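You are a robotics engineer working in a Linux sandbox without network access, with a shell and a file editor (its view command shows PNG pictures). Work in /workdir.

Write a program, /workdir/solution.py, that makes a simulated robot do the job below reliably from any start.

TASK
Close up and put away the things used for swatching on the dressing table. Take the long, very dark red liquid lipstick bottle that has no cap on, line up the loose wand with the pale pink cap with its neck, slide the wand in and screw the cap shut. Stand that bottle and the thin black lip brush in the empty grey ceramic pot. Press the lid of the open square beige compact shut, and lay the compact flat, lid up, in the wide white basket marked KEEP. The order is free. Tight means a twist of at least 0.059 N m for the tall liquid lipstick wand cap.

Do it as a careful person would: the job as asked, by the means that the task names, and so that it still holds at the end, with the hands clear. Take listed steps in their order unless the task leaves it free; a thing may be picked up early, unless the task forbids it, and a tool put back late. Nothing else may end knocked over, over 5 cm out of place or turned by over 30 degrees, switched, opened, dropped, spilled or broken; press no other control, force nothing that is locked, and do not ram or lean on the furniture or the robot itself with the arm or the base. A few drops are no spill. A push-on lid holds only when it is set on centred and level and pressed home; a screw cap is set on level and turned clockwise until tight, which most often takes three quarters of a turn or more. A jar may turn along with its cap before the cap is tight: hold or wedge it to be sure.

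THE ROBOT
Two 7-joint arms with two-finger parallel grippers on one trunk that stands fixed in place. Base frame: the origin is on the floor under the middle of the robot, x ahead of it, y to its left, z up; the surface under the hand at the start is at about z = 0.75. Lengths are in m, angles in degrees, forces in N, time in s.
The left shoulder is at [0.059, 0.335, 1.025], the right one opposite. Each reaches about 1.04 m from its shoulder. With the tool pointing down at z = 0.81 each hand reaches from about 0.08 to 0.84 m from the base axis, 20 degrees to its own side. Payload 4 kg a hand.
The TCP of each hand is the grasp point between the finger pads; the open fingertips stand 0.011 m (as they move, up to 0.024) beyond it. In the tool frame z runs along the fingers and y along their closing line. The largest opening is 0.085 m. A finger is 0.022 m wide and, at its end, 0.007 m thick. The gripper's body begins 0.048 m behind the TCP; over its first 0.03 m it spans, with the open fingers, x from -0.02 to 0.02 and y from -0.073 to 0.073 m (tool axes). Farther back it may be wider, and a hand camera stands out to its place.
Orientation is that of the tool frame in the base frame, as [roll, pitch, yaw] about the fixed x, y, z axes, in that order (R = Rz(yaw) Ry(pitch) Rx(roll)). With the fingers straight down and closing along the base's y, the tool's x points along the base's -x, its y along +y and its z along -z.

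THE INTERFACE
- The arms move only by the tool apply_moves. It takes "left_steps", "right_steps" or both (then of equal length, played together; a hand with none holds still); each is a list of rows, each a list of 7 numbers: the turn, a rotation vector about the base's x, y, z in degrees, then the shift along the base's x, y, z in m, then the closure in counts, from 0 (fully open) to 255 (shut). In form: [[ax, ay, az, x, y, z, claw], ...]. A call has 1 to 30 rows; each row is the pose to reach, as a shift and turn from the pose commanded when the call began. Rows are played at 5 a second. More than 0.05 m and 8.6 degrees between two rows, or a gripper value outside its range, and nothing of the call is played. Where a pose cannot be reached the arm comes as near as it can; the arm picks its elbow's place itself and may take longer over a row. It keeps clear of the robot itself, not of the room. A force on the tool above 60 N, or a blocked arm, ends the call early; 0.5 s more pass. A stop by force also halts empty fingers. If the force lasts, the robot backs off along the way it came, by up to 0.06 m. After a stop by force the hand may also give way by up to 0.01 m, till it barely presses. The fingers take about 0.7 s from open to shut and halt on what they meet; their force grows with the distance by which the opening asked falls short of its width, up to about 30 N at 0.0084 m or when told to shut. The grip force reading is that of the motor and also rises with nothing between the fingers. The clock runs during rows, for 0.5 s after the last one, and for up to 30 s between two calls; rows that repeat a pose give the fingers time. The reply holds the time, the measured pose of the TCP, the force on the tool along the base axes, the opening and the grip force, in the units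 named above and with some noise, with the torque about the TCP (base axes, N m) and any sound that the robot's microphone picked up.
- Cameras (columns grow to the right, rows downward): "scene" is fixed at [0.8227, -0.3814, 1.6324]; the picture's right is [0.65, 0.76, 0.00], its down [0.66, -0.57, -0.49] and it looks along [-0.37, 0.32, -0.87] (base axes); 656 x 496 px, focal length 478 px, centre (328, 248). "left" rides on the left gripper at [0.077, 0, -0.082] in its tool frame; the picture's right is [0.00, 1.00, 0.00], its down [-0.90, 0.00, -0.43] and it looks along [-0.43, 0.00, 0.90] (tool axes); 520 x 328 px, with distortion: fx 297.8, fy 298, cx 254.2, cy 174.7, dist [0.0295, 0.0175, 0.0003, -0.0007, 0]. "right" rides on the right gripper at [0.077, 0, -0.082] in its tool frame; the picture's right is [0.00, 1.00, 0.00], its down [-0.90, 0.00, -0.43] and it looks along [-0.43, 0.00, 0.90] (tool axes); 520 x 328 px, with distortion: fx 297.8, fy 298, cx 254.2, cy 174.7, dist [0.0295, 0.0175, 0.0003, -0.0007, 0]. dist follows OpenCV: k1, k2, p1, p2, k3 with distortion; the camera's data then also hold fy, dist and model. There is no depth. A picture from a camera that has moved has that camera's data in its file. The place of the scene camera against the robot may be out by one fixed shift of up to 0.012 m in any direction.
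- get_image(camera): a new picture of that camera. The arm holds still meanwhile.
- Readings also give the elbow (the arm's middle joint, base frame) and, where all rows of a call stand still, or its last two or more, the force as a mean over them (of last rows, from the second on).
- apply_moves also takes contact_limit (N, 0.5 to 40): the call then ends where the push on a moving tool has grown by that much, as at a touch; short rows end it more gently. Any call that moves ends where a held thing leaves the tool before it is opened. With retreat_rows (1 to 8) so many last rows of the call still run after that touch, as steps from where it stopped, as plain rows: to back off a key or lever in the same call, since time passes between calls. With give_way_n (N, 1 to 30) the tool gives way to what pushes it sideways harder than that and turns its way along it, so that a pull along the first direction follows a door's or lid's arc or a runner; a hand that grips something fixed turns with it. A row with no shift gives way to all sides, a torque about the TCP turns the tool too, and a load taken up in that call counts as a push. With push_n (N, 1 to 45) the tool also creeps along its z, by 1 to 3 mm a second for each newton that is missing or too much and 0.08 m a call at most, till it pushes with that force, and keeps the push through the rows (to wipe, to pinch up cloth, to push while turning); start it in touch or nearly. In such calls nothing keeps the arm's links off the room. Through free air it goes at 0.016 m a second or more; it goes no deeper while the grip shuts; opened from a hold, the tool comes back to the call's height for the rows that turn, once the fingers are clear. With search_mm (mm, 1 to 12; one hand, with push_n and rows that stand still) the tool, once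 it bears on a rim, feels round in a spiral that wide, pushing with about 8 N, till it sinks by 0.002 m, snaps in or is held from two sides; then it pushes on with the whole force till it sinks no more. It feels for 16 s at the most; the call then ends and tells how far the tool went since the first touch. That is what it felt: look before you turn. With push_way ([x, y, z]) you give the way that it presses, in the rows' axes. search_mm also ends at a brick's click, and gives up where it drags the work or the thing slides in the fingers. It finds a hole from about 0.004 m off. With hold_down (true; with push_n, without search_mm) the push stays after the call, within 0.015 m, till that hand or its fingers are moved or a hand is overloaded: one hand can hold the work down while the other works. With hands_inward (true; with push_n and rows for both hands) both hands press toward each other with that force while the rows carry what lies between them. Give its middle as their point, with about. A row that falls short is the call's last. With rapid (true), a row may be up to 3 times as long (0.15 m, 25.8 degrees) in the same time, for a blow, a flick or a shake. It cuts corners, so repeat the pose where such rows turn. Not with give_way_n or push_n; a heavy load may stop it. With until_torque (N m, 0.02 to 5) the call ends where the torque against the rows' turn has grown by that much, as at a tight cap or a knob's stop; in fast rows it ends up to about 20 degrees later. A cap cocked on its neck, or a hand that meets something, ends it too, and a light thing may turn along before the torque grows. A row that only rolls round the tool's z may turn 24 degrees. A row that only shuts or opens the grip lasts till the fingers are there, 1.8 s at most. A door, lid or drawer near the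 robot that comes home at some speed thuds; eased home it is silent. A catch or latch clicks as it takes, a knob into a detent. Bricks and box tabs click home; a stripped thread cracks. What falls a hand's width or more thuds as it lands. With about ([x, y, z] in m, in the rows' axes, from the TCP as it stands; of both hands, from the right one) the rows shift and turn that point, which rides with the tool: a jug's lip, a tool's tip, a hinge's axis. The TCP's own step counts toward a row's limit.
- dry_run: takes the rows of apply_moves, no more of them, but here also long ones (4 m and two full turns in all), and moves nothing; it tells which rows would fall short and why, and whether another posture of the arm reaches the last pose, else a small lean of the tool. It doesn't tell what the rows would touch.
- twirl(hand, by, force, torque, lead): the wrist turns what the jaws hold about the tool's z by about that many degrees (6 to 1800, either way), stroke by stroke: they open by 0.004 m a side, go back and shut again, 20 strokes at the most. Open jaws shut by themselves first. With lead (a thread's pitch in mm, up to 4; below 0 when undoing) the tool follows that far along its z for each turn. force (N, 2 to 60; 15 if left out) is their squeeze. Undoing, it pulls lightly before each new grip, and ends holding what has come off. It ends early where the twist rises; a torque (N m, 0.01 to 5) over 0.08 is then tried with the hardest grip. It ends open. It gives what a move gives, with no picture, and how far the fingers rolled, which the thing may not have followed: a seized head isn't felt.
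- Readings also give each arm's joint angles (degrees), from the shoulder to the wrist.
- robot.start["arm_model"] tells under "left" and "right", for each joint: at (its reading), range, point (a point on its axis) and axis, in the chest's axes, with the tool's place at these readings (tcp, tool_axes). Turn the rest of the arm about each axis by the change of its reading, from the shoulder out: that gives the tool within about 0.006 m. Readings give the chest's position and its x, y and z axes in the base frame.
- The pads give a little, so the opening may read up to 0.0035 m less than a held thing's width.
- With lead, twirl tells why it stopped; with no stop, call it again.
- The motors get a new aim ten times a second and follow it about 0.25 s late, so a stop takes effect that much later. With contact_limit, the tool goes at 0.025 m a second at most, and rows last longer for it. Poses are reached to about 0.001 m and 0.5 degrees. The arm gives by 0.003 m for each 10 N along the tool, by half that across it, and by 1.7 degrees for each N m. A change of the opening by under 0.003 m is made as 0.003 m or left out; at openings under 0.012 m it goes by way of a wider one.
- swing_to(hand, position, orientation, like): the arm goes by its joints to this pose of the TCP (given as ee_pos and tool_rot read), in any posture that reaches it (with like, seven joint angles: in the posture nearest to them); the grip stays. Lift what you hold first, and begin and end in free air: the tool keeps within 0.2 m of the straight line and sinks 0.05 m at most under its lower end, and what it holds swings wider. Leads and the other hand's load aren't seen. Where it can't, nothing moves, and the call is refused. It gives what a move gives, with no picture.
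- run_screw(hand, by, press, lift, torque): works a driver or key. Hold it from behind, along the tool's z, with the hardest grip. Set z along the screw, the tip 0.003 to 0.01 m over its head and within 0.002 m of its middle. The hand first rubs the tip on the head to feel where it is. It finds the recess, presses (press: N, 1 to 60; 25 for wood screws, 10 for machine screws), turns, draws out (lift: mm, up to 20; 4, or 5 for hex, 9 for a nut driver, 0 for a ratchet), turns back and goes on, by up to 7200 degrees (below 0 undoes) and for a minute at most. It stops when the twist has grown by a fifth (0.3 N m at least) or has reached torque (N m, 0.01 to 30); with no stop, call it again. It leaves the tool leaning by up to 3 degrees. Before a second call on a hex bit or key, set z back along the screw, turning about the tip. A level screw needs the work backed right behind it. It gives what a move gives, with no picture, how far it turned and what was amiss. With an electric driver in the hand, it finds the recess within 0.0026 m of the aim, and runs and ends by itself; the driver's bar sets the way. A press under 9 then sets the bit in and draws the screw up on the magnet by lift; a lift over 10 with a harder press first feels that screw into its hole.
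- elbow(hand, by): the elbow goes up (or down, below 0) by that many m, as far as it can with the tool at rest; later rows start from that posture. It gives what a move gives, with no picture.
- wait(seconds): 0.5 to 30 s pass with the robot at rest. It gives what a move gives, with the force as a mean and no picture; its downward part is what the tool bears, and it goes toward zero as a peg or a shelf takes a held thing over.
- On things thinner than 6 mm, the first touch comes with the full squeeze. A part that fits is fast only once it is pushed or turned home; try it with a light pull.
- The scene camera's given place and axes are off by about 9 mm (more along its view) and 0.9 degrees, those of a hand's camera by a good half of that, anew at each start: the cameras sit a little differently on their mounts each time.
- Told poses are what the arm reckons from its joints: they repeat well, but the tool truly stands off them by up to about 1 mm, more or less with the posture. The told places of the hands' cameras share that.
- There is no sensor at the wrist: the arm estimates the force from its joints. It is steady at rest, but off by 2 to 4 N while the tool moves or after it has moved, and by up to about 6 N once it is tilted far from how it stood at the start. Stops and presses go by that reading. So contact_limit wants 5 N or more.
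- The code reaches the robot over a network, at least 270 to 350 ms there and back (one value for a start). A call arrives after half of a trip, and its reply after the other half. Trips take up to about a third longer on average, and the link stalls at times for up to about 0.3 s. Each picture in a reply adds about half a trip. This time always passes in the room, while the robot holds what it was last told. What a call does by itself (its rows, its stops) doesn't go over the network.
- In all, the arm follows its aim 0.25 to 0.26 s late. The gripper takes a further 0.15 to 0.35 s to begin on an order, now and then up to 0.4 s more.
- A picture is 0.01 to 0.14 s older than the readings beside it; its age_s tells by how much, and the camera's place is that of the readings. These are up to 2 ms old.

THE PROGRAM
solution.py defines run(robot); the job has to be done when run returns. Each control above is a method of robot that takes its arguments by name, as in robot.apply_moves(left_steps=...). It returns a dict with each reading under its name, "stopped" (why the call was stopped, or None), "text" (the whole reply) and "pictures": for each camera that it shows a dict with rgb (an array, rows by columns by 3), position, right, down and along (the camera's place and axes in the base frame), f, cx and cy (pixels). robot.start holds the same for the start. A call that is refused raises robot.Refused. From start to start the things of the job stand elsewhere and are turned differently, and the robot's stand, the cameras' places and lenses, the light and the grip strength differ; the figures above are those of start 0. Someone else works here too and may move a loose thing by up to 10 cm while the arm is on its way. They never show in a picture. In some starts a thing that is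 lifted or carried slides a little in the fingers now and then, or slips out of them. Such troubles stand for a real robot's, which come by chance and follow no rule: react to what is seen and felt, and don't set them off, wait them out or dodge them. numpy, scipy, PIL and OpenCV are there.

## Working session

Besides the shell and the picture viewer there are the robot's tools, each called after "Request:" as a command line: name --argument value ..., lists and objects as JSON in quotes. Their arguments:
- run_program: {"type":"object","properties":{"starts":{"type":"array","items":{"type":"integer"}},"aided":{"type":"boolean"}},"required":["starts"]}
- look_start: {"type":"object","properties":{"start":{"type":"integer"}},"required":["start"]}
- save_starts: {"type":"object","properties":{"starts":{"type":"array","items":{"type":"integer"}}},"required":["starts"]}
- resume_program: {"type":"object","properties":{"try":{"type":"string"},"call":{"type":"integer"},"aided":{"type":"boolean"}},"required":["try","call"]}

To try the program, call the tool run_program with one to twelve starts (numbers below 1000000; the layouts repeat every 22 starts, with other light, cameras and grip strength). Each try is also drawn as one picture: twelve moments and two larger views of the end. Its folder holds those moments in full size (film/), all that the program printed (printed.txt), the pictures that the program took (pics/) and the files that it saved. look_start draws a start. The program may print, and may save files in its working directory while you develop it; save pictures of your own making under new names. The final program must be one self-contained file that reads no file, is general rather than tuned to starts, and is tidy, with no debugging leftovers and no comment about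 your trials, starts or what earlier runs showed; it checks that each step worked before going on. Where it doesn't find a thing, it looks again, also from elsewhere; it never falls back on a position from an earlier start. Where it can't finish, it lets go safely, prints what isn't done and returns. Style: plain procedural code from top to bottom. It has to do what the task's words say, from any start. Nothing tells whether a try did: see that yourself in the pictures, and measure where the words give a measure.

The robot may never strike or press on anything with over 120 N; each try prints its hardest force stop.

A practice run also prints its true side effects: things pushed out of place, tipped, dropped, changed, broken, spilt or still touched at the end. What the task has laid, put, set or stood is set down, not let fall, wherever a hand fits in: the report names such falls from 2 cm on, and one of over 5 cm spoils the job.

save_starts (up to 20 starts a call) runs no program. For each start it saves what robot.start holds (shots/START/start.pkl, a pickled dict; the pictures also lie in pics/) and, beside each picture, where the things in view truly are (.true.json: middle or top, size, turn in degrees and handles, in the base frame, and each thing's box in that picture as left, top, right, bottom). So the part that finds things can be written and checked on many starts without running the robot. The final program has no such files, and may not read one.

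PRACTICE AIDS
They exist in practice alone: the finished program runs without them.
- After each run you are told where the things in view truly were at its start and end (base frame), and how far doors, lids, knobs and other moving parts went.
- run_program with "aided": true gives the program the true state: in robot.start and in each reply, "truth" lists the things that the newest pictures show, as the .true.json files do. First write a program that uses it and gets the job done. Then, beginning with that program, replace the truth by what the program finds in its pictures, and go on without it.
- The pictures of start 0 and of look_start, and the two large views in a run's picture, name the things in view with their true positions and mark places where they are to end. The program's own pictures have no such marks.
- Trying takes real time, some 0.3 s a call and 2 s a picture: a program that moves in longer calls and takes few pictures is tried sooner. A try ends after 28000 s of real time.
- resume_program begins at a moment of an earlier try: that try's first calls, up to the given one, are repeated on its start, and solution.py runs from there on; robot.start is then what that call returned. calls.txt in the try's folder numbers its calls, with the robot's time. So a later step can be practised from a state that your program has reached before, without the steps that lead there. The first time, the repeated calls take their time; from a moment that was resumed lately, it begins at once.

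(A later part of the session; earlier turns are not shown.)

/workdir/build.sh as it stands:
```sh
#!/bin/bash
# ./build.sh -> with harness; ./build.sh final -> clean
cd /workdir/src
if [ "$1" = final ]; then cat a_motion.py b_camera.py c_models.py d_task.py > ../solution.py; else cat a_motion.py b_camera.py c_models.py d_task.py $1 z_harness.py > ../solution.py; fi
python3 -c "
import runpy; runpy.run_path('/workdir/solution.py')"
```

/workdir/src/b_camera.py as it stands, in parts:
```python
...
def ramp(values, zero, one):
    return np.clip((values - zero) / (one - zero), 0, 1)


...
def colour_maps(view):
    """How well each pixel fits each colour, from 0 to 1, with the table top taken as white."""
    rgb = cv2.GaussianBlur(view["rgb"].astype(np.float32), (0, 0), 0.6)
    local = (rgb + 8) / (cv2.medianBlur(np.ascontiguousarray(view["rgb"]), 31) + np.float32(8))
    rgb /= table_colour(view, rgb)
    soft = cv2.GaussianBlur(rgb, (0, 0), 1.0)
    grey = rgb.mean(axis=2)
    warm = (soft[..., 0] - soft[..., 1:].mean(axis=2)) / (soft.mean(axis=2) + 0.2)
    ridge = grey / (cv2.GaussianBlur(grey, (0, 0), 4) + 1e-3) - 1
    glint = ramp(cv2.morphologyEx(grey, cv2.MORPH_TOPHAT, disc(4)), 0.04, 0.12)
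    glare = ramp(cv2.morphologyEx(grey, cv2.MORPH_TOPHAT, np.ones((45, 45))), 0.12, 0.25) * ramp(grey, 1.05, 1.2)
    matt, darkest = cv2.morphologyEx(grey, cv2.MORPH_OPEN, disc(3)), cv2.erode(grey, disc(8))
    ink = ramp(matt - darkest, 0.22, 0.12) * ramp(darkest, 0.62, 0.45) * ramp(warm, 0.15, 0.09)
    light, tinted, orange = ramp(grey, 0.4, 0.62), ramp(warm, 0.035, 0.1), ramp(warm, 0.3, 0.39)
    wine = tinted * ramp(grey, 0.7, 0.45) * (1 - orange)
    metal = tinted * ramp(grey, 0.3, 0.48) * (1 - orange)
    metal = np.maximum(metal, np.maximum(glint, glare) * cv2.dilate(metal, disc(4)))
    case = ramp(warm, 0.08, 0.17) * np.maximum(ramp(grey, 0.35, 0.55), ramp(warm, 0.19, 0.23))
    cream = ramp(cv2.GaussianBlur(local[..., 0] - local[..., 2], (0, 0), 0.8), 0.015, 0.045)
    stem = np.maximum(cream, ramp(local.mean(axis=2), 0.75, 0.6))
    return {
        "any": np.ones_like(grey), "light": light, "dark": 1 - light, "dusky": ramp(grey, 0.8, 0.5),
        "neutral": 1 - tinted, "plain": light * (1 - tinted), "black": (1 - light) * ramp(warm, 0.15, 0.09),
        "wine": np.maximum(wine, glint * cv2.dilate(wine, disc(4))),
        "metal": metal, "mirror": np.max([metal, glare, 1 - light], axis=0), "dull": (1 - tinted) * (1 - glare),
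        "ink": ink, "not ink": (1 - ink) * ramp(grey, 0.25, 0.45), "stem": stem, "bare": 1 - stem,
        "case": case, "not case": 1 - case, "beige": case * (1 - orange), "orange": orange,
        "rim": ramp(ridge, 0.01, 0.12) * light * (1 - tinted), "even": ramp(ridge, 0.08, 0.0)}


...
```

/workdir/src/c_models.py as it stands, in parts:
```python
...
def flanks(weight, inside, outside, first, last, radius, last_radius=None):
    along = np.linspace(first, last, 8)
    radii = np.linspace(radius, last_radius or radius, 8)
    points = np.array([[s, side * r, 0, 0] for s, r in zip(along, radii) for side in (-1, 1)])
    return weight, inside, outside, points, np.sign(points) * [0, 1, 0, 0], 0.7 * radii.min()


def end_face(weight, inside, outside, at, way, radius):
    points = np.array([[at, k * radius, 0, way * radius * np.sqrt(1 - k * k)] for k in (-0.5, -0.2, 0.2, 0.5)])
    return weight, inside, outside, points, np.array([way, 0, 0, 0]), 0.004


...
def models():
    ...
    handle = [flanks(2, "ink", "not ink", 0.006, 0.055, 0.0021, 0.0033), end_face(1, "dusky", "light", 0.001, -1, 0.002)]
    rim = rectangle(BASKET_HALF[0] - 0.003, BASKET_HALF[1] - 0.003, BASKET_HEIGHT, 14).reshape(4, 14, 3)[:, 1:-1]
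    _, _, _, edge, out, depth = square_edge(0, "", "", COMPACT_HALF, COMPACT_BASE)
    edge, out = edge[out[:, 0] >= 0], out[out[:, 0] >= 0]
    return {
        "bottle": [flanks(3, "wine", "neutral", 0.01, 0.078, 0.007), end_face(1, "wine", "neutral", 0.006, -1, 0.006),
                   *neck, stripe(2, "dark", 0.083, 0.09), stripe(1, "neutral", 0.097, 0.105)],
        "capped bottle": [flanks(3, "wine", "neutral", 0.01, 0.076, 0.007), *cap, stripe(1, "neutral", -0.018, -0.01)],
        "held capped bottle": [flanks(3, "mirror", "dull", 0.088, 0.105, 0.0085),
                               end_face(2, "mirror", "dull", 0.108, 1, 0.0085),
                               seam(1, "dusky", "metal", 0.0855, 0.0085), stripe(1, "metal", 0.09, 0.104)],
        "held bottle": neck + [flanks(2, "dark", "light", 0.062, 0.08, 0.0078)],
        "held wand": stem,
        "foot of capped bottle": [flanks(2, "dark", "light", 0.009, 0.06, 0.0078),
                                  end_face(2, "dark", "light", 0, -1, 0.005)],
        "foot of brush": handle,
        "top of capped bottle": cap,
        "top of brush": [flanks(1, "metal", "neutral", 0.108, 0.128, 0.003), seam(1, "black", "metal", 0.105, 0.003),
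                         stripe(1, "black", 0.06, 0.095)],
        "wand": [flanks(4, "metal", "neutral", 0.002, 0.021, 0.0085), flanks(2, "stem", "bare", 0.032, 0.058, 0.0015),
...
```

```bash
cd /workdir && cat src/d_task.py | head -420
```

```text
# ---------------------------------------------------------------- looking

def photograph(robot, hand):
    return robot.get_image(camera=hand)["pictures"][hand]


def look(robot, hand):
    return make_view(hand, photograph(robot, hand))


def overhead(x, y, height):
    """The pose at which the hand's camera looks straight down on this spot."""
    axes = tilted(AHEAD, 25)
    return np.array([x, y, TABLE + height]) - axes @ [0.077, 0, -0.082], axes


def look_down(robot, point, height, hand=None):
    """A view from above a point, with the camera kept off the tall things at the back."""
    goal = overhead(np.clip(point[0], facts["edge"] + 0.04, facts["edge"] + 0.32), point[1], height)
    hand = hand or min(SIDE, key=lambda h: strain(h, *goal) + np.linalg.norm(pose(h)[0] - goal[0]))
    make_room(robot, hand)
    openings[hand] = WIDEST
    travel(robot, hand, *goal)
    return look(robot, hand)


def survey(robot):
    """Measure the cameras' mounts and the table's edge, and take a first look for everything."""
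    views = []
    first = {hand: in_tool_frame(hand, robot.start["pictures"][hand]) for hand in SIDE}
    for hand in SIDE:
        unwind(robot, hand)
    for hand in SIDE:
        make_room(robot, hand)
        move(robot, hand, *overhead(0.68, 0.17 * SIDE[hand] - 0.04, 0.45))
        picture, opening = photograph(robot, hand), readings[hand + "_grip_width"]
        mounts[hand] = find_mount([(first[hand], opening), (in_tool_frame(hand, picture), opening)])
        views.append(make_view(hand, picture))
        move(robot, hand, *overhead(0.44, 0.15 * SIDE[hand], 0.4))
        views.append(look(robot, hand))
    facts["edge"] = find_edge(views[1::2])
    for name in ("basket", "pot", "open compact", "bottle", "wand", "brush"):
        score, place = max((find_on_table(view, name) for view in views), key=lambda fit: fit[0])
        if score > LIKELY:
            places[name] = place


def best_of(view, names):
    return max(((*find_on_table(view, name), name) for name in names), key=lambda fit: fit[0])


def confirm(robot, names, point):
    """Look from straight above for one of these things at about this point; its name, or None."""
    for _ in range(3):
        view = look_down(robot, point, {"basket": 0.42, "pot": 0.33}.get(names[0], 0.28))
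        score, place, name = best_of(view, names)
        if score < LIKELY:
            return None
        centred = np.linalg.norm((middle(name, place) - point)[:2]) < 0.03
        if centred and score > SURE:
            places[name] = place
            return name
        if centred:
            return None
        point = middle(name, place)
    return None


def locate(robot, *names):
    """Find one of these things, where it was last seen or else anywhere on the table; its name, or None."""
    last = [middle(name, places.pop(name)) for name in names if name in places]
    found = last and confirm(robot, names, last[0])
    spots = [np.array([facts["edge"] + x, y, TABLE]) for x in (0.08, 0.28) for y in (0, -0.25, 0.25)]
    for spot in sorted(spots, key=lambda spot: np.linalg.norm(spot - last[0]) if last else 0):
        if found:
            break
        score, place, name = best_of(look_down(robot, spot, 0.4), names)
        found = score > LIKELY and confirm(robot, names, middle(name, place))
    return found or None


def still_there(view, name):
    """A last view from close by sharpens a thing's place, or tells that it has gone."""
    score, place = fit_near(view, name, places[name])
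    there = score > 0.55 and np.linalg.norm(place[0] - places[name][0]) < 0.012
    if there:
        places[name] = place
    return there


# ---------------------------------------------------------------- taking and laying down

def opening_for(name):
    return 2 * RADIUS.get(name, COMPACT_HALF) + 0.015


def grip_pose(name, place, grip):
    at, way, tilt = grip
    return table_grip(place[0] + at * place[1], way * place[1], tilt, opening_for(name))


def grip_effort(hand, name, place, grip, points):
    return effort(hand, *grip_pose(name, place, grip), opening_for(name), points)


def held(hand, at=0.0):
    """A point on the held thing's axis and the direction of that axis, in the base frame."""
    p, axes = pose(hand)
    _, origin, way = holds[hand]
    return p + axes @ (origin + at * way), axes @ way


def holding(hand, at, point, way, toward_hand=UP):
    """The pose that brings this point of the held thing to that place and direction."""
    _, origin, own_way = holds[hand]
    axes = frame(way, toward_hand) @ frame(own_way, -UP).T
    return point - axes @ (origin + at * own_way), axes


def take(robot, hand, name, grip):
    """Pick a thing up from the table, which the fingertips feel for first."""
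    make_room(robot, hand)
    openings[hand] = opening_for(name)
    p, axes = grip_pose(name, places[name], grip)
    if not travel(robot, hand, p + HOVER * UP, axes) or not still_there(look(robot, hand), name):
        return False
    p, axes = grip_pose(name, places[name], grip)
    if not move(robot, hand, p + 0.03 * UP, axes, contact_limit=2 * TOUCH) or feel(robot, hand, p, axes) > 0.004:
        return False
    growth = fingertip(openings[hand] - 0.015) - fingertip(openings[hand])
    move(robot, hand, np.array([p[0], p[1], pose(hand)[0][2] + growth + 0.0012]), axes)
    set_fingers(robot, hand, 0)
    p, axes = pose(hand)
    point, way = places[name]
    holds[hand] = (name, (point - p) @ axes * [1, 0, 1], unit(way @ axes * [1, 0, 1]))
    del places[name]
    if not still_held(hand):
        release(robot, hand)
    return hand in holds


def release(robot, hand):
    """Open the fingers, and expect the thing on the table below."""
    point, way = held(hand)
    name = holds.pop(hand)[0]
    places[name] = (np.array([point[0], point[1], TABLE + RADIUS.get(name, 0)]), heading(azimuth_of(way)))
    set_fingers(robot, hand, min(WIDEST, max(opening_for(name) - 0.004, readings[hand + "_grip_width"] + 0.008)))


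def lay(robot, hand, place):
    """Carry the held thing to a place, no higher than need be, and let go once it rests there."""
    name = holds[hand][0]
    p, axes = holding(hand, 0, *place)
    level = p[2] + headroom(middle(name, held(hand)), middle(name, place))
    if not travel(robot, hand, np.array([p[0], p[1], level]), axes, level):
        return False
    if feel(robot, hand, p, axes) > 0.015 or not still_held(hand):
        return False
    shift(robot, hand, 0.001 * UP)
    release(robot, hand)
    return shift(robot, hand, HOVER * UP, step=0.02)


def free_place(name, cost):
    """The place on the front of the table that costs least and leaves room around the thing."""
    points, options = obstacles(name), []
    for x, y, yaw in itertools.product((0.085, 0.11, 0.135), np.arange(-0.3, 0.31, 0.05), range(0, 360, 30)):
        centre = np.array([facts["edge"] + x, y, TABLE + RADIUS.get(name, 0)])
        place = (centre - heading(yaw) * LENGTH.get(name, 0) / 2, heading(yaw))
        gap = np.linalg.norm(points[:, None, :2] - outline(name, place)[::3, :2], axis=2).min()
        if gap > 0.015:
            options.append((cost(place, points) + 10 * max(0, 0.05 - gap), place))
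    return min(options, key=lambda option: option[0])[1]


def carry_effort(name, start, goal):
    return np.linalg.norm((middle(name, goal) - middle(name, start))[:2]) + angle_between(goal[1], start[1]) / 1000


def lay_aside(robot, hand, next_effort=lambda place, points: 0):
    """Lay the held thing on a free spot, if need be one that suits the next step."""
    name, start = holds[hand][0], held(hand)
    return lay(robot, hand, free_place(name, lambda place, points: (
        effort(hand, *holding(hand, 0, *place), opening_for(name), points)
        + next_effort(place, points) + carry_effort(name, start, place))))


def lay_ready(robot, name, hand, grip, least_y=-1.0):
    """Find a rod and, if this hand could not take it so as it lies, lay it where it can."""
    def next_effort(place, points):
        return grip_effort(hand, name, place, grip, points) + 20 * max(0, least_y - middle(name, place)[1])

    if not locate(robot, name):
        return False
    points = obstacles(name)
    if next_effort(places[name], points) < 0.5:
        return True
    mover, carry = min(((h, (CARRY_GRIPS[name][0], way, tilt)) for h in SIDE for way in (1, -1) for tilt in (0, 20)),
                       key=lambda option: grip_effort(option[0], name, places[name], option[1], points)
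                       + 0.2 * (option[0] != hand) + option[1][2] / 60)
    return take(robot, mover, name, carry) and lay_aside(robot, mover, next_effort)


def free_hands(robot):
    """Lay down whatever is still held, and lift both hands clear of the table."""
    for hand in SIDE:
        if hand in holds and not still_held(hand):
            release(robot, hand)
    for hand in SIDE:
        for _ in range(3):
            if hand in holds and still_held(hand):
                make_room(robot, hand)
                lay_aside(robot, hand)
        if hand in holds:
            if still_held(hand):
                feel(robot, hand, pose(hand)[0] * [1, 1, 0] + (TABLE + 0.025) * UP, pose(hand)[1])
            release(robot, hand)
    for hand in SIDE:
        rise(robot, hand, TABLE + 0.13)


# ---------------------------------------------------------------- the compact

def lid_push(place, angle, yaw):
    """The pose at which the shut fingers bear on the back of the lid, near its free edge, at this lid angle."""
    reach = 0.058 * heading(0, angle) + 0.005 * heading(0, angle + 90)
    finger = 0.011 if yaw == 0 else 0.007
    p = placed(reach + [-COMPACT_HALF - finger, 0, COMPACT_BASE + fingertip(0)], place)
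    return p, tilted(turn(UP, yaw) @ place[1], 0)


def shut_compact(robot):
    name = locate(robot, "open compact", "compact")
    if not name:
        return False
    angles = (97, 80, 65, 50, 35, 20, 10) if name == "open compact" else (50, 35, 20, 10)
    points = obstacles(name)
    hand, yaw = min(itertools.product(SIDE, (0, 90, -90)), key=lambda option: sum(
        effort(option[0], *lid_push(places[name], angle, option[1]), 0, points) for angle in (angles[0], 0))
        + 0.3 * np.linalg.norm(pose(option[0])[0] - places[name][0]))
    make_room(robot, hand)
    openings[hand] = 0
    p, axes = lid_push(places[name], angles[0], yaw)
    if not travel(robot, hand, p + 0.018 * UP, axes) or not still_there(look(robot, hand), name):
        return False
    for angle in angles:
        if not move(robot, hand, *lid_push(places[name], angle, yaw), step=0.005, contact_limit=2 * TOUCH):
            return False
    p, axes = lid_push(places[name], 0, yaw)
    for force in (6, 12, 24):
        readings["heard"] = ""
        touched = not move(robot, hand, p - 0.012 * UP, axes, step=0.002, contact_limit=force)
        height = pose(hand)[0][2] - p[2]
        if "click" in str(readings["heard"]) or (touched and force > 6 and -0.004 < height < 0.002):
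            places["compact"] = places.pop(name)
            return rise(robot, hand, TABLE + 0.13) and locate(robot, "compact", "open compact") == "compact"
    return False


def compact_in_basket():
    corners = (outline("compact", places["compact"]) - places["basket"][0]) @ frame(UP, places["basket"][1])
    return (abs(corners[:, :2]) < np.subtract(BASKET_HALF, 0.006)).all()


def compact_plan():
    """The hand, the fingers' lean, the side to take the compact by and its place in the basket that go best together."""
    points, plans = obstacles("compact"), []
    centre, way = places["compact"]
    quarters = [turn(UP, yaw) for yaw in (0, 90, 180, 270)]
    sides = [(0, (centre, quarter @ way)) for quarter in quarters]
    spots = [(3 * np.hypot(x, 2 * y), (placed(np.array([x, y, 0.002]), places["basket"]), quarter @ places["basket"][1]))
             for x in (-0.04, -0.02, 0, 0.02, 0.04) for y in (-0.02, 0, 0.02) for quarter in quarters]
    for hand, tilt in itertools.product(SIDE, (0, 10, 20)):
        (taking, side), (laying, spot) = (
            min(((extra + 2 * grip_effort(hand, "compact", place, (0, 1, tilt), points), place) for extra, place in options),
                key=lambda option: option[0]) for options in (sides, spots))
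        plans.append((taking + laying + tilt / 40, hand, tilt, side, spot))
    return min(plans, key=lambda plan: plan[0])[1:]


def stow_compact(robot):
    if not facts["lid shut"] or locate(robot, "compact", "open compact") != "compact":
        facts["lid shut"] = shut_compact(robot)
    if not facts["lid shut"] or not locate(robot, "basket"):
        return False
    hand, tilt, places["compact"], spot = compact_plan()
    if not take(robot, hand, "compact", (0, 1, tilt)) or not lay(robot, hand, spot):
        return False
    return locate(robot, "compact", "open compact") == "compact" and locate(robot, "basket") and compact_in_basket()


# ---------------------------------------------------------------- the liquid lipstick

def bottle_poses(spot):
    """The right hand's poses over a spot: with the neck toward the wand, and with the bottle near upright."""
    lying, upright = heading(150, 20), heading(85, 65)
    return (holding("right", LENGTH["bottle"], spot + 0.07 * UP, lying, turn(lying, -55) @ frame(lying, UP)[:, 0]),
            holding("right", 0, spot + 0.006 * UP - 0.03 * LEFT, upright))


def work_spot():
    """A spot on the table with room for both hands and bare table behind the neck for their cameras."""
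    points = obstacles()

    def cost(spot):
        clutter = sum(max(0, 0.04 - np.linalg.norm((points - spot)[:, :2] - behind, axis=1).min())
                      for behind in ([0.07, -0.04], [0, -0.03], [-0.02, -0.06]))
        return (sum(effort("right", *goal, 0.02, points) for goal in bottle_poses(spot)) + 10 * clutter
                + np.hypot(spot[0] - facts["edge"] - 0.125, spot[1] + 0.08))

    return min(table_grid(facts["edge"] + 0.085, facts["edge"] + 0.15, 0.16, TABLE, 0.02).reshape(-1, 3), key=cost)


def wand_pose(gap):
    """The left hand's pose with the wand in line with the bottle and its tip this far before the neck."""
    mouth, way = held("right", LENGTH["bottle"])
    return holding("left", LENGTH["wand"], mouth + gap * way, -way, turn(way, 30) @ frame(way, UP)[:, 0])


def line_up(robot, spot):
    """Bring the wand's tip right before the neck, as both hand cameras see it."""
    gap = 0.02
    for _ in range(7):
        if gap > 0.01 and not move(robot, "right", *bottle_poses(spot)[0]):
            return False
        if not move(robot, "left", *wand_pose(gap)):
            return False
        views = [look(robot, hand) for hand in SIDE]
        fits = [fit_hold(hand, views, "held " + holds[hand][0]) for hand in SIDE]
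        (mouth, way), (tip, wand_way) = held("right", LENGTH["bottle"]), held("left", LENGTH["wand"])
        seen = min(score for score, _ in fits) > LIKELY
        if seen and gap < 0.01 and np.linalg.norm(np.cross(tip - mouth, way)) < 0.002 and angle_between(way, -wand_way) < 4:
            return True
        if not seen and max(moved for _, moved in fits) < 0.003 and gap < 0.01:
            return False
        gap = 0.02 if max(moved for _, moved in fits) > 0.01 else 0.006
    return False


def insert_wand(robot, spot):
    """Slide the wand in till its cap sits on the neck, and let go of the cap."""
    for _ in range(3):
        if not line_up(robot, spot):
            return False
        way = held("right")[1]
        if move(robot, "left", *wand_pose(-0.012), step=0.002, contact_limit=TOUCH):
            if feel(robot, "left", *wand_pose(-WAND_DEPTH), -way) < 0.004 and still_held("right"):
                del holds["left"]
                holds["right"] = ("capped bottle", *holds["right"][1:])
                set_fingers(robot, "left", opening_for("wand"))
                return shift(robot, "left", -0.08 * pose("left")[1][:, 2], step=0.02)
        if not all(map(still_held, holds)) or not move(robot, "left", *wand_pose(0.02), step=0.01):
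            return False
    return False


def cap_pose(gap):
    top, way = held("right", LENGTH["capped bottle"])
    return top + (0.009 + gap) * way, frame(-way, heading(10))


def twist_cap(robot, degrees, torque):
    """Turn the cap by up to so many degrees; whether the twist rose to this torque."""
    openings["left"] = opening_for("wand")
    move(robot, "left", *cap_pose(0), step=0.01)
    lead = THREAD_PITCH if degrees > 0 else -THREAD_PITCH
    reply = note(robot.twirl(hand="left", by=degrees, force=15, lead=lead, torque=torque))
    facts["turned"] += np.copysign(reply.get("fingers rolled", 0), degrees)
    return "twist" in (reply["stopped"] or "")


def seat_cap(robot):
    """Push the cap along the bottle till it bears on the neck."""
    set_fingers(robot, "left", 0)
    if readings["left_grip_width"] < RADIUS["wand"]:
        return False
    seated = not move(robot, "left", *cap_pose(-0.02), step=0.002, contact_limit=TOUCH)
    set_fingers(robot, "left", opening_for("wand"))
    return seated and still_held("right")


def tighten_cap(robot):
    """Turn the cap till it stands the full twist; one that binds within three quarters of a turn is cocked."""
    for _ in range(12):
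        if twist_cap(robot, 120, SNUG):
            snug_at = facts["turned"]
            if twist_cap(robot, 60, TIGHT) and facts["turned"] - snug_at < 30:
                if facts["turned"] > 270:
                    return True
                for _ in range(int(facts["turned"] // 60) + 1):
                    twist_cap(robot, -60, 2 * TIGHT)
                facts["turned"] = 0.0
                return False
        if not still_held("right"):
            break
    return False


def screw_cap(robot, spot):
    """Hold the bottle near upright just over the table, and screw its cap tight."""
    p, axes = bottle_poses(spot)[1]
    if not rise(robot, "left", TABLE + 0.2) or not move(robot, "right", p + 0.01 * UP, axes):
        return False
    move(robot, "right", p, axes, step=0.003, contact_limit=TOUCH)
    openings["left"] = opening_for("wand")
    for _ in range(3):
        if not still_held("right") or not move(robot, "left", *cap_pose(0.045)):
            return False
        score, moved = fit_hold("right", [look(robot, hand) for hand in SIDE], "held capped bottle")
        if moved < 0.008:
            break
    tight = (score > 0.6 and move(robot, "left", *cap_pose(0), step=0.005, contact_limit=2 * TOUCH)
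             and seat_cap(robot) and tighten_cap(robot))
    set_fingers(robot, "left", opening_for("wand"))
    move(robot, "left", *cap_pose(0.05), step=0.01)
    return tight and still_held("right")
```

```bash
cd /workdir && sed -n 420,570p src/d_task.py; cat src/z_harness.py; cat dev/t7.py; cat dev/sum.py
```

```text
def close_lipstick(robot):
    if "capped bottle" in places and locate(robot, "capped bottle", "bottle") == "capped bottle":
        if not lay_ready(robot, "capped bottle", "right", BODY_GRIP) or not take(robot, "right", "capped bottle", BODY_GRIP):
            return False
        spot = work_spot()
        rise(robot, "right", TABLE + 0.1)
    else:
        if not lay_ready(robot, "wand", "left", WAND_GRIP, 0.18) or not lay_ready(robot, "bottle", "right", BODY_GRIP):
            return False
        if not take(robot, "right", "bottle", BODY_GRIP):
            return False
        spot = work_spot()
        level = TABLE + 0.025 + headroom(pose("right")[0], spot)
        if not travel(robot, "right", *bottle_poses(spot)[0], level) or not take(robot, "left", "wand", WAND_GRIP):
            return False
        level = TABLE + 0.025 + headroom(held("left", 0.05)[0], spot)
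        if not travel(robot, "left", *wand_pose(0.04), level) or not insert_wand(robot, spot):
            return False
    if not screw_cap(robot, spot):
        return False
    make_room(robot, "right")
    lay_aside(robot, "right", lambda place, points: grip_effort(
        "right", "capped bottle", place, POT_GRIPS["capped bottle"], points))
    return True


# ---------------------------------------------------------------- the pot

def seen_in_pot(robot, name):
    """Look at the pot from both sides and from above till the rod shows in it."""
    for offset in (0.13, -0.13, 0):
        score, top = find_in_pot(look_down(robot, places["pot"][0] + offset * LEFT, 0.38, "right"), name)
        if score > 0.78:
            facts["top of " + name] = top
            return True
    return False


def pot_pose(offset, height, side):
    """The pose with the rod upright, its foot at this offset and height in the pot, and the hand on this side."""
    return holding("right", 0, places["pot"][0] + offset + height * UP, UP, side)


def beside(side):
    return 0.06 * side + 0.05 * np.cross(UP, side)


def pot_side():
    points = obstacles("pot")
    return min((heading(yaw) for yaw in range(110, 200, 10)), key=lambda side: (
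        effort("right", *pot_pose(0, POT_FLOOR, side), 0.03, points)
        + strain("right", *pot_pose(beside(side), OVER_POT, side)) + angle_between(side, -AHEAD) / 100))


def pot_spots(side):
    """Where to stand a rod in the pot, the best first: mid-pot if it is empty, else clear of the lipstick."""
    if "top of capped bottle" not in facts:
        return [-0.005 * side, 0.003 * side]
    top = facts["top of capped bottle"]
    cap = places["pot"][0] + top + np.vstack([circle(RADIUS["bottle"], z, 12) for z in (0, -0.01, -0.02)])
    return sorted(circle(0.016, 0, 10), key=lambda spot: (
        crowding(*pot_pose(spot, POT_FLOOR, side), 0.012, cap) - 50 * np.linalg.norm((spot - top)[:2])))[:6]


def carry_to_pot(robot, side):
    """Turn the rod upright, carry it low to the pot's side, and only there lift it above the rim."""
    start, pot = held("right", 0.05)[0] * [1, 1, 0] + TABLE * UP, places["pot"][0]
    turning, carrying = headroom(start, start, 0.09) + 0.008, headroom(start, pot + beside(side), 0.035)
    stops = [(start - pot, max(turning, carrying)), (beside(side), carrying), (beside(side), OVER_POT)]
    return (shift(robot, "right", turning * UP)
            and all(move(robot, "right", *pot_pose(offset, height, side)) for offset, height in stops))


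def lower_into_pot(robot, name, side):
    """Lower the rod till it stands on the pot's floor, hidden by the wall; if it can't, bring it back beside the pot."""
    for spot in pot_spots(side):
        if not move(robot, "right", *pot_pose(spot, OVER_POT, side), step=0.02):
            break
        short = feel(robot, "right", *pot_pose(spot, POT_FLOOR, side))
        outside = match(look(robot, "right"), "foot of " + name, *(row[None] for row in held("right")), 0.003)[0] > 0.6
        if short < 0.012 and not outside and still_held("right"):
            return True
        move(robot, "right", *pot_pose(spot, OVER_POT + min(short, 0.03), side), step=0.02)
        if outside or not still_held("right"):
            break
    shift(robot, "right", beside(side))
    return False


def stand_in_pot(robot, name):
    if not locate(robot, "pot"):
        return False
    if not lay_ready(robot, name, "right", POT_GRIPS[name]):
        return name not in places and not holds and seen_in_pot(robot, name)
    if not take(robot, "right", name, POT_GRIPS[name]):
        return False
    side, as_taken = pot_side(), holds["right"]
    if not carry_to_pot(robot, side):
        return False
    view = look(robot, "right")
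    score, slid = fit_hold("right", [view], "foot of " + name)
    if score < 0.6 or slid > 0.007 or not still_there(view, "pot"):
        return False
    holds["right"] = as_taken
    if not lower_into_pot(robot, name, side):
        return False
    release(robot, "right")
    del places[name]
    shift(robot, "right", -0.07 * pose("right")[1][:, 2], step=0.01)
    rise(robot, "right", TABLE + 0.21)
    return seen_in_pot(robot, name)


def attempt(robot, step, *arguments):
    """Try a step till it has worked; each try starts with empty hands and a new look."""
    for _ in range(8):
        try:
            worked = step(robot, *arguments)
        except robot.Refused as refusal:
            print("refused:", refusal)
            worked = False
        free_hands(robot)
        if worked:
            return True
    return False


def run(robot):
    for store in (readings, mounts, places, holds):
        store.clear()
    note(robot.start)
    openings.update(left=WIDEST, right=WIDEST)
    facts.update({"edge": 0.42, "lid shut": False, "turned": 0.0})
    survey(robot)
    undone = []
    if not attempt(robot, stow_compact):
        undone.append("the compact is not in the basket" if facts["lid shut"] else "the compact is not shut or put away")
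    if not attempt(robot, close_lipstick):
        undone.append("the liquid lipstick is not screwed shut or put away")
    elif not attempt(robot, stand_in_pot, "capped bottle"):
        undone.append("the liquid lipstick is not in the pot")
    if not attempt(robot, stand_in_pot, "brush"):
        undone.append("the lip brush is not in the pot")
    for hand in SIDE:
        park(robot, hand)
    print("Not done: " + "; ".join(undone) + "." if undone else "Done.")


# ======== dev harness
import pickle as _pk, sys as _sys, traceback as _tb, time as _time
TRUE = {}
_LOG = []
_KEYS = {"tall liquid lipstick": "bot", "tall liquid lipstick wand cap": "wand", "lip brush": "brush", "brush pot": "pot", "blush compact": "cmp", "keep basket": "bas", "blush compact lid": "lid"}
def log(*a):
    with open("log.txt", "a") as f: print(*a, file=f)
def _stack():
    return ">".join(f.name for f in _tb.extract_stack() if f.filename == _stack.__code__.co_filename and f.name not in ("run", "_stack", "_take", "__init__", "move", "shift", "call", "<module>", "<listcomp>"))
class _Proxy:
    def __init__(s, robot):
        s._r = robot; s.n = 0; s.Refused = robot.Refused; s.start = robot.start; s.last = {}; s.st = ""
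        s._take("start", {}, robot.start)
    def _take(s, name, kw, r):
        for t in r.get("truth") or []:
            if "top" not in t: TRUE[t["name"]] = t
        st = _stack()
        hand = kw.get("hand") or kw.get("camera") or ("left" if "left_steps" in kw else "right")
        if hand == "scene": hand = "right"
        if name == "dry_run":
            log(f"   dry {st} {'SHORT' if any('fall short' in k for k in r) else 'ok'}"); return
        ch = []
        for k, short in _KEYS.items():
            t = TRUE.get(k)
            if t is None: continue
            v = (tuple(t["centre"]), t.get("yaw"), t.get("tilt")) if short != "lid" else t.get("now")
            if s.last.get(k) != v: ch.append(f"{short}{v}".replace(" ", "")); s.last[k] = v
        ex = {k: v for k, v in r.items() if k not in ("text", "pictures", "truth", "time", "stopped", "arm_model") and not any(x in k for x in ("ee_pos", "tool_rot", "ft_", "grip_", "joint", "elbow", "chest", "stopped in"))}
        if name == "get_image":
            log(f"{s.n:3d} PIC {hand} {st} {TAG[0]}", *ch)
        else:
            log(f"{s.n:3d} t{r['time']:.0f} {'' if name == 'apply_moves' else name} {hand[0]} {st} p{r[hand + '_ee_pos']} F{r[hand + '_ft_force']} w{r[hand + '_grip_width']}/{r[hand + '_grip_force']} j{[int(a) for a in r[hand + '_joint angles']]}".replace(", ", ","), ("STOP:" + r["stopped"][:60]) if r.get("stopped") else "", ex or "", *ch)
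        for cam, pic in (r.get("pictures") or {}).items():
            if cam == "scene" and name == "start": continue
            _pk.dump({"pic": pic, "cam": cam, "S": {k: v for k, v in {**readings, **r}.items() if k not in ("pictures", "text", "truth", "arm_model")}, "T": dict(TRUE), "stack": st, "places": dict(places), "holds": dict(holds), "facts": dict(facts), "mounts": dict(mounts), "tag": TAG[0]}, open(f"v{s.n:03d}{cam[0]}.pkl", "wb"))
        s.n += 1
    def __getattr__(s, name):
        def call(**kw):
            r = getattr(s._r, name)(**kw); s._take(name, kw, r); return r
        return call
TAG = [""]
_run = run
def run(robot):
    t = _time.process_time()
    _run(_Proxy(robot))
    log("FACTS", facts.get("turned"))
    log("END cpu", round(_time.process_time() - t, 1))

def _fmt(v):
    if isinstance(v, (tuple, list)): return "(" + ",".join(_fmt(x) for x in v) + ")"
    if isinstance(v, dict) or callable(v) or isinstance(v, _Proxy): return "."
    if isinstance(v, np.ndarray): return str(np.round(v, 4).tolist()).replace(" ", "") if v.size <= 5 else "."
    if isinstance(v, float): return f"{v:.4f}"
    return str(v)
def _trace(name, extra=None):
    f = globals()[name]
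    def call(*a, **k):
        r = f(*a, **k); log("    =", name, _fmt(a), "->", _fmt(r), extra(a, r) if extra else ""); return r
    globals()[name] = call
def _holdinfo(a, r):
    h = a[0]; n = holds[h][0]; k = {"wand": "tall liquid lipstick wand cap", "brush": "lip brush"}.get(n, "tall liquid lipstick")
    c = held(h, LENGTH[n if n != "capped bottle" else "bottle"] / 2)[0]
    return _fmt(holds[h][1:]) + (" err" + _fmt((c - TRUE[k]["centre"]).round(4) * 1000) if k in TRUE else "")
for _n in "find_mount find_edge best_of still_there feel take lay lay_ready shut_compact stow_compact compact_plan work_spot line_up insert_wand twist_cap seat_cap tighten_cap lower_into_pot screw_cap close_lipstick stand_in_pot find_in_pot free_place".split():
    if _n in globals(): _trace(_n)
_trace("fit_hold", _holdinfo)
_fit_near = fit_near
def fit_near(*a):
    r = _fit_near(*a)
    if "find_on_table" not in _stack(): log("    = fit_near", _fmt(a), "->", _fmt(r))
    return r

_match = match
def match(view, name, o, w, margin, *a, **k):
    r = _match(view, name, o, w, margin, *a, **k)
    if margin == 0.003 and name.startswith("foot"): log("    = outside", name, _fmt(float(r[0])))
    return r
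# replay fit_hold: t7.py RUNGLOB [stackword] [draw]
from vis import *
from multiprocessing import Pool
KEY={"wand":"tall liquid lipstick wand cap","brush":"lip brush"}
def groups(pat,word):
    D=[d for d in shots(pat) if ('line_up' in d['stack'] or 'screw_cap' in d['stack'] or d['stack'].endswith('stand_in_pot>look>photograph') or 'check_hold' in d['stack']) and word in d['stack']]
    i=0
    while i<len(D):
        n=2 if D[i]['cam']=='left' else 1
        yield D[i:i+n]; i+=n
def job(g):
    holds.clear(); holds.update(g[-1]['holds']); V=[view_of(d) for d in g]; out=f"{g[0]['run'][4:]} {g[0]['id']}"; ims=[big(v,2) for v in V]; errs={}
    for h in sorted(holds):
        n=holds[h][0]; m=('held ' if len(V)==2 else 'foot of ')+n
        sc,mv=fit_hold(h,V,m); T=g[-1]['T'].get(KEY.get(n,'tall liquid lipstick'))
        e=(held(h,LENGTH[n if n!='capped bottle' else 'bottle']/2)[0]-T['centre'])*1000 if T else np.zeros(3); errs[h]=e
        each=[match(v,m,*(x[None] for x in held(h)),.002)[0] for v in V]
        out+=f" | {n[:6]} {sc:.2f}{np.round(each,2)} mv{mv*1000:.1f} e{e.round(1)}"
        o,w=held(h)
        for v,im in zip(V,ims):
            sd=unit(np.cross(v['position']-o,w))
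            for part in MODELS[m]: draw(im,v,o+part[3][:,:3]@np.array([w,sd,np.cross(w,sd)]),(0,255,0),2,1)
    if len(holds)==2:
        (m,w),(t,ww)=held('right',.092),held('left',.094); out+=f" lat{np.linalg.norm(np.cross(t-m,w))*1000:.1f} gap{(t-m)@w*1000:.1f} ang{angle_between(w,-ww):.1f}"
    return out,ims
if __name__=='__main__':
    R=Pool(2).map(job,list(groups(sys.argv[1],sys.argv[2] if len(sys.argv)>2 else '')))
    for o,_ in R: print(o.replace('0.','.').replace('[ ','[').replace('  ',' ') if 0 else o)
    if len(sys.argv)>3: mont([im[:500,300:760] for o,ims in R for im in ims if sys.argv[3]=='all' or any(k in o[:16] for k in sys.argv[3:])],4,'m.png',.9)
# short digest of runs: sum.py RUNGLOB
import sys,glob,re
for r in sorted(glob.glob(f'/workdir/runs/{sys.argv[1]}'),key=lambda r:(r.split('_')[0],int(r.split('start')[1]))):
    L=open(r+'/log.txt').read().splitlines(); n='0'; st=''; ev=[]; sc=[]; t=''
    for l in L:
        m=re.match(r'\s*(\d+) (t\d+|PIC)',l)
        if m:
            n=m[1]; st=l
            if m[2]!='PIC': t=m[2]
            s=re.search(r'STOP:(?:stopped in row \d+ \(\w+ hand\): )?(.{25})',l)
            if s and not s[1].startswith(('the force on the tool ch','the twist at')): ev.append(f'{n}:STOP({s[1]})')
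            continue
        m=re.match(r'\s*= (\w+) (.*) -> (.*)',l)
        if l.strip().startswith('= outside'): sc.append('out'+l.split()[-1][1:4])
        if l.startswith('FACTS'): sc.append('turned '+l.split()[1])
        if not m: continue
        f,a,res=m.groups(); v=[float(x) for x in re.findall(r'-?\d+\.\d+',res)[:2]]
        if res.startswith(('False','None')) and f not in('twist_cap',): ev.append(f'{n}:{f}')
        if f=='best_of' and 'confirm' in st and v[0]<.9: ev.append(f'{n}:conf({res.split(",")[-1].strip()[:-1]} {v[0]:.2f})')
        if f=='fit_near' and v[0]<(.7 if 'pot' in a or 'open' in a else .82): ev.append(f'{n}:near({a.split(",")[1]} {v[0]:.2f})')
        if f=='fit_hold': sc.append(''.join(w[0] for w in a.split(',')[-1].split())+f'{v[0]:.2f}'[1:]+f'/{v[1]*1000:.0f}')
        if f=='find_in_pot': sc.append('in'+f'{v[0]:.2f}')
    print(r.split('/')[-1],t,open(r+'/printed.txt').read().strip()[-150:],'|',' '.join(sc[:26]),'\n     !',' '.join(ev[:24]),'...' if len(ev)>24 else '')
```

```bash
cd /workdir && python3 - <<'E'
import re
p='src/b_camera.py'; s=open(p).read()
s=s.replace('''        "metal": metal, "mirror": np.max([metal, glare, 1 - light], axis=0), "dull": (1 - tinted) * (1 - glare),
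''','''        "metal": metal, "shiny": shiny, "dull": 1 - shiny,
''')
s=s.replace('''    case = ramp(warm, 0.08''','''    shiny = 1 - (1 - tinted) * (1 - glare)
    case = ramp(warm, 0.08''')
open(p,'w').write(s)
p='src/c_models.py'; s=open(p).read()
a=s.index('        "held capped bottle": [');b=s.index('        "held bottle"')
s=s[:a]+'''        "held capped bottle": [flanks(3, "shiny", "dull", 0.088, 0.105, 0.0085),
                               end_face(2, "shiny", "dull", 0.108, 1, 0.0085)],
'''+s[b:]
open(p,'w').write(s)
E
./build.sh; cd dev; time python3 t7.py '01[345]*' screw all
```

```text
start0 130l | capped 0.99[0.93 0.95] mv1.7 e[-0.3 -1.2 -0.6]
start0 110l | capped 0.99[0.72 0.74] mv1.1 e[-0.5 -2.1 -0. ]
start3 131l | capped 0.98[0.95 1.  ] mv1.3 e[ 1.2 -0.5  0.5]
start1 111l | capped 0.91[0.85 1.  ] mv1.3 e[-0.1 -0.4  0.9]
start14 109l | capped 0.98[0.96 0.99] mv1.5 e[ 0.6 -1.3  0.4]
start14 112l | capped 0.98[0.96 1.  ] mv7.9 e[ 0.7 -0.1  0.3]
start14 150l | capped 0.98[0.94 1.  ] mv3.7 e[ 0.7 -1.5  1.2]
start14 192l | capped 0.99[0.95 1.  ] mv3.0 e[ 0.3 -1.1  0.7]
start18 143l | capped 0.99[0.3  0.23] mv1.3 e[-0.2 -1.9 -1.3]
start2 158l | capped 0.98[0.94 0.96] mv1.5 e[1.4 0.4 1.7]
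start2 161l | capped 0.97[0.93 1.  ] mv10.1 e[ 1.5 -1.   2.2]
start2 199l | capped 0.98[0.96 0.97] mv5.6 e[ 0.6 -0.2  1.6]
start2 237l | capped 0.98[0.87 0.99] mv6.2 e[ 0.5 -0.1  1.6]
start2 275l | capped 0.97[0.91 0.99] mv6.1 e[ 0.5 -0.   1.7]
start2 317l | capped 0.94[0.87 1.  ] mv6.2 e[ 0.7 -0.7  2.3]
start2 355l | capped 0.97[0.9  0.95] mv6.3 e[ 1.7 -0.7  1.8]
start21 110l | capped 1.00[1. 1.] mv1.5 e[-1.  -1.9  0.1]
start7 109l | capped 0.99[0.97 1.  ] mv1.0 e[-0.9 -1.3  0.5]
real	0m5.481s
user	0m9.195s
sys	0m0.687s
```

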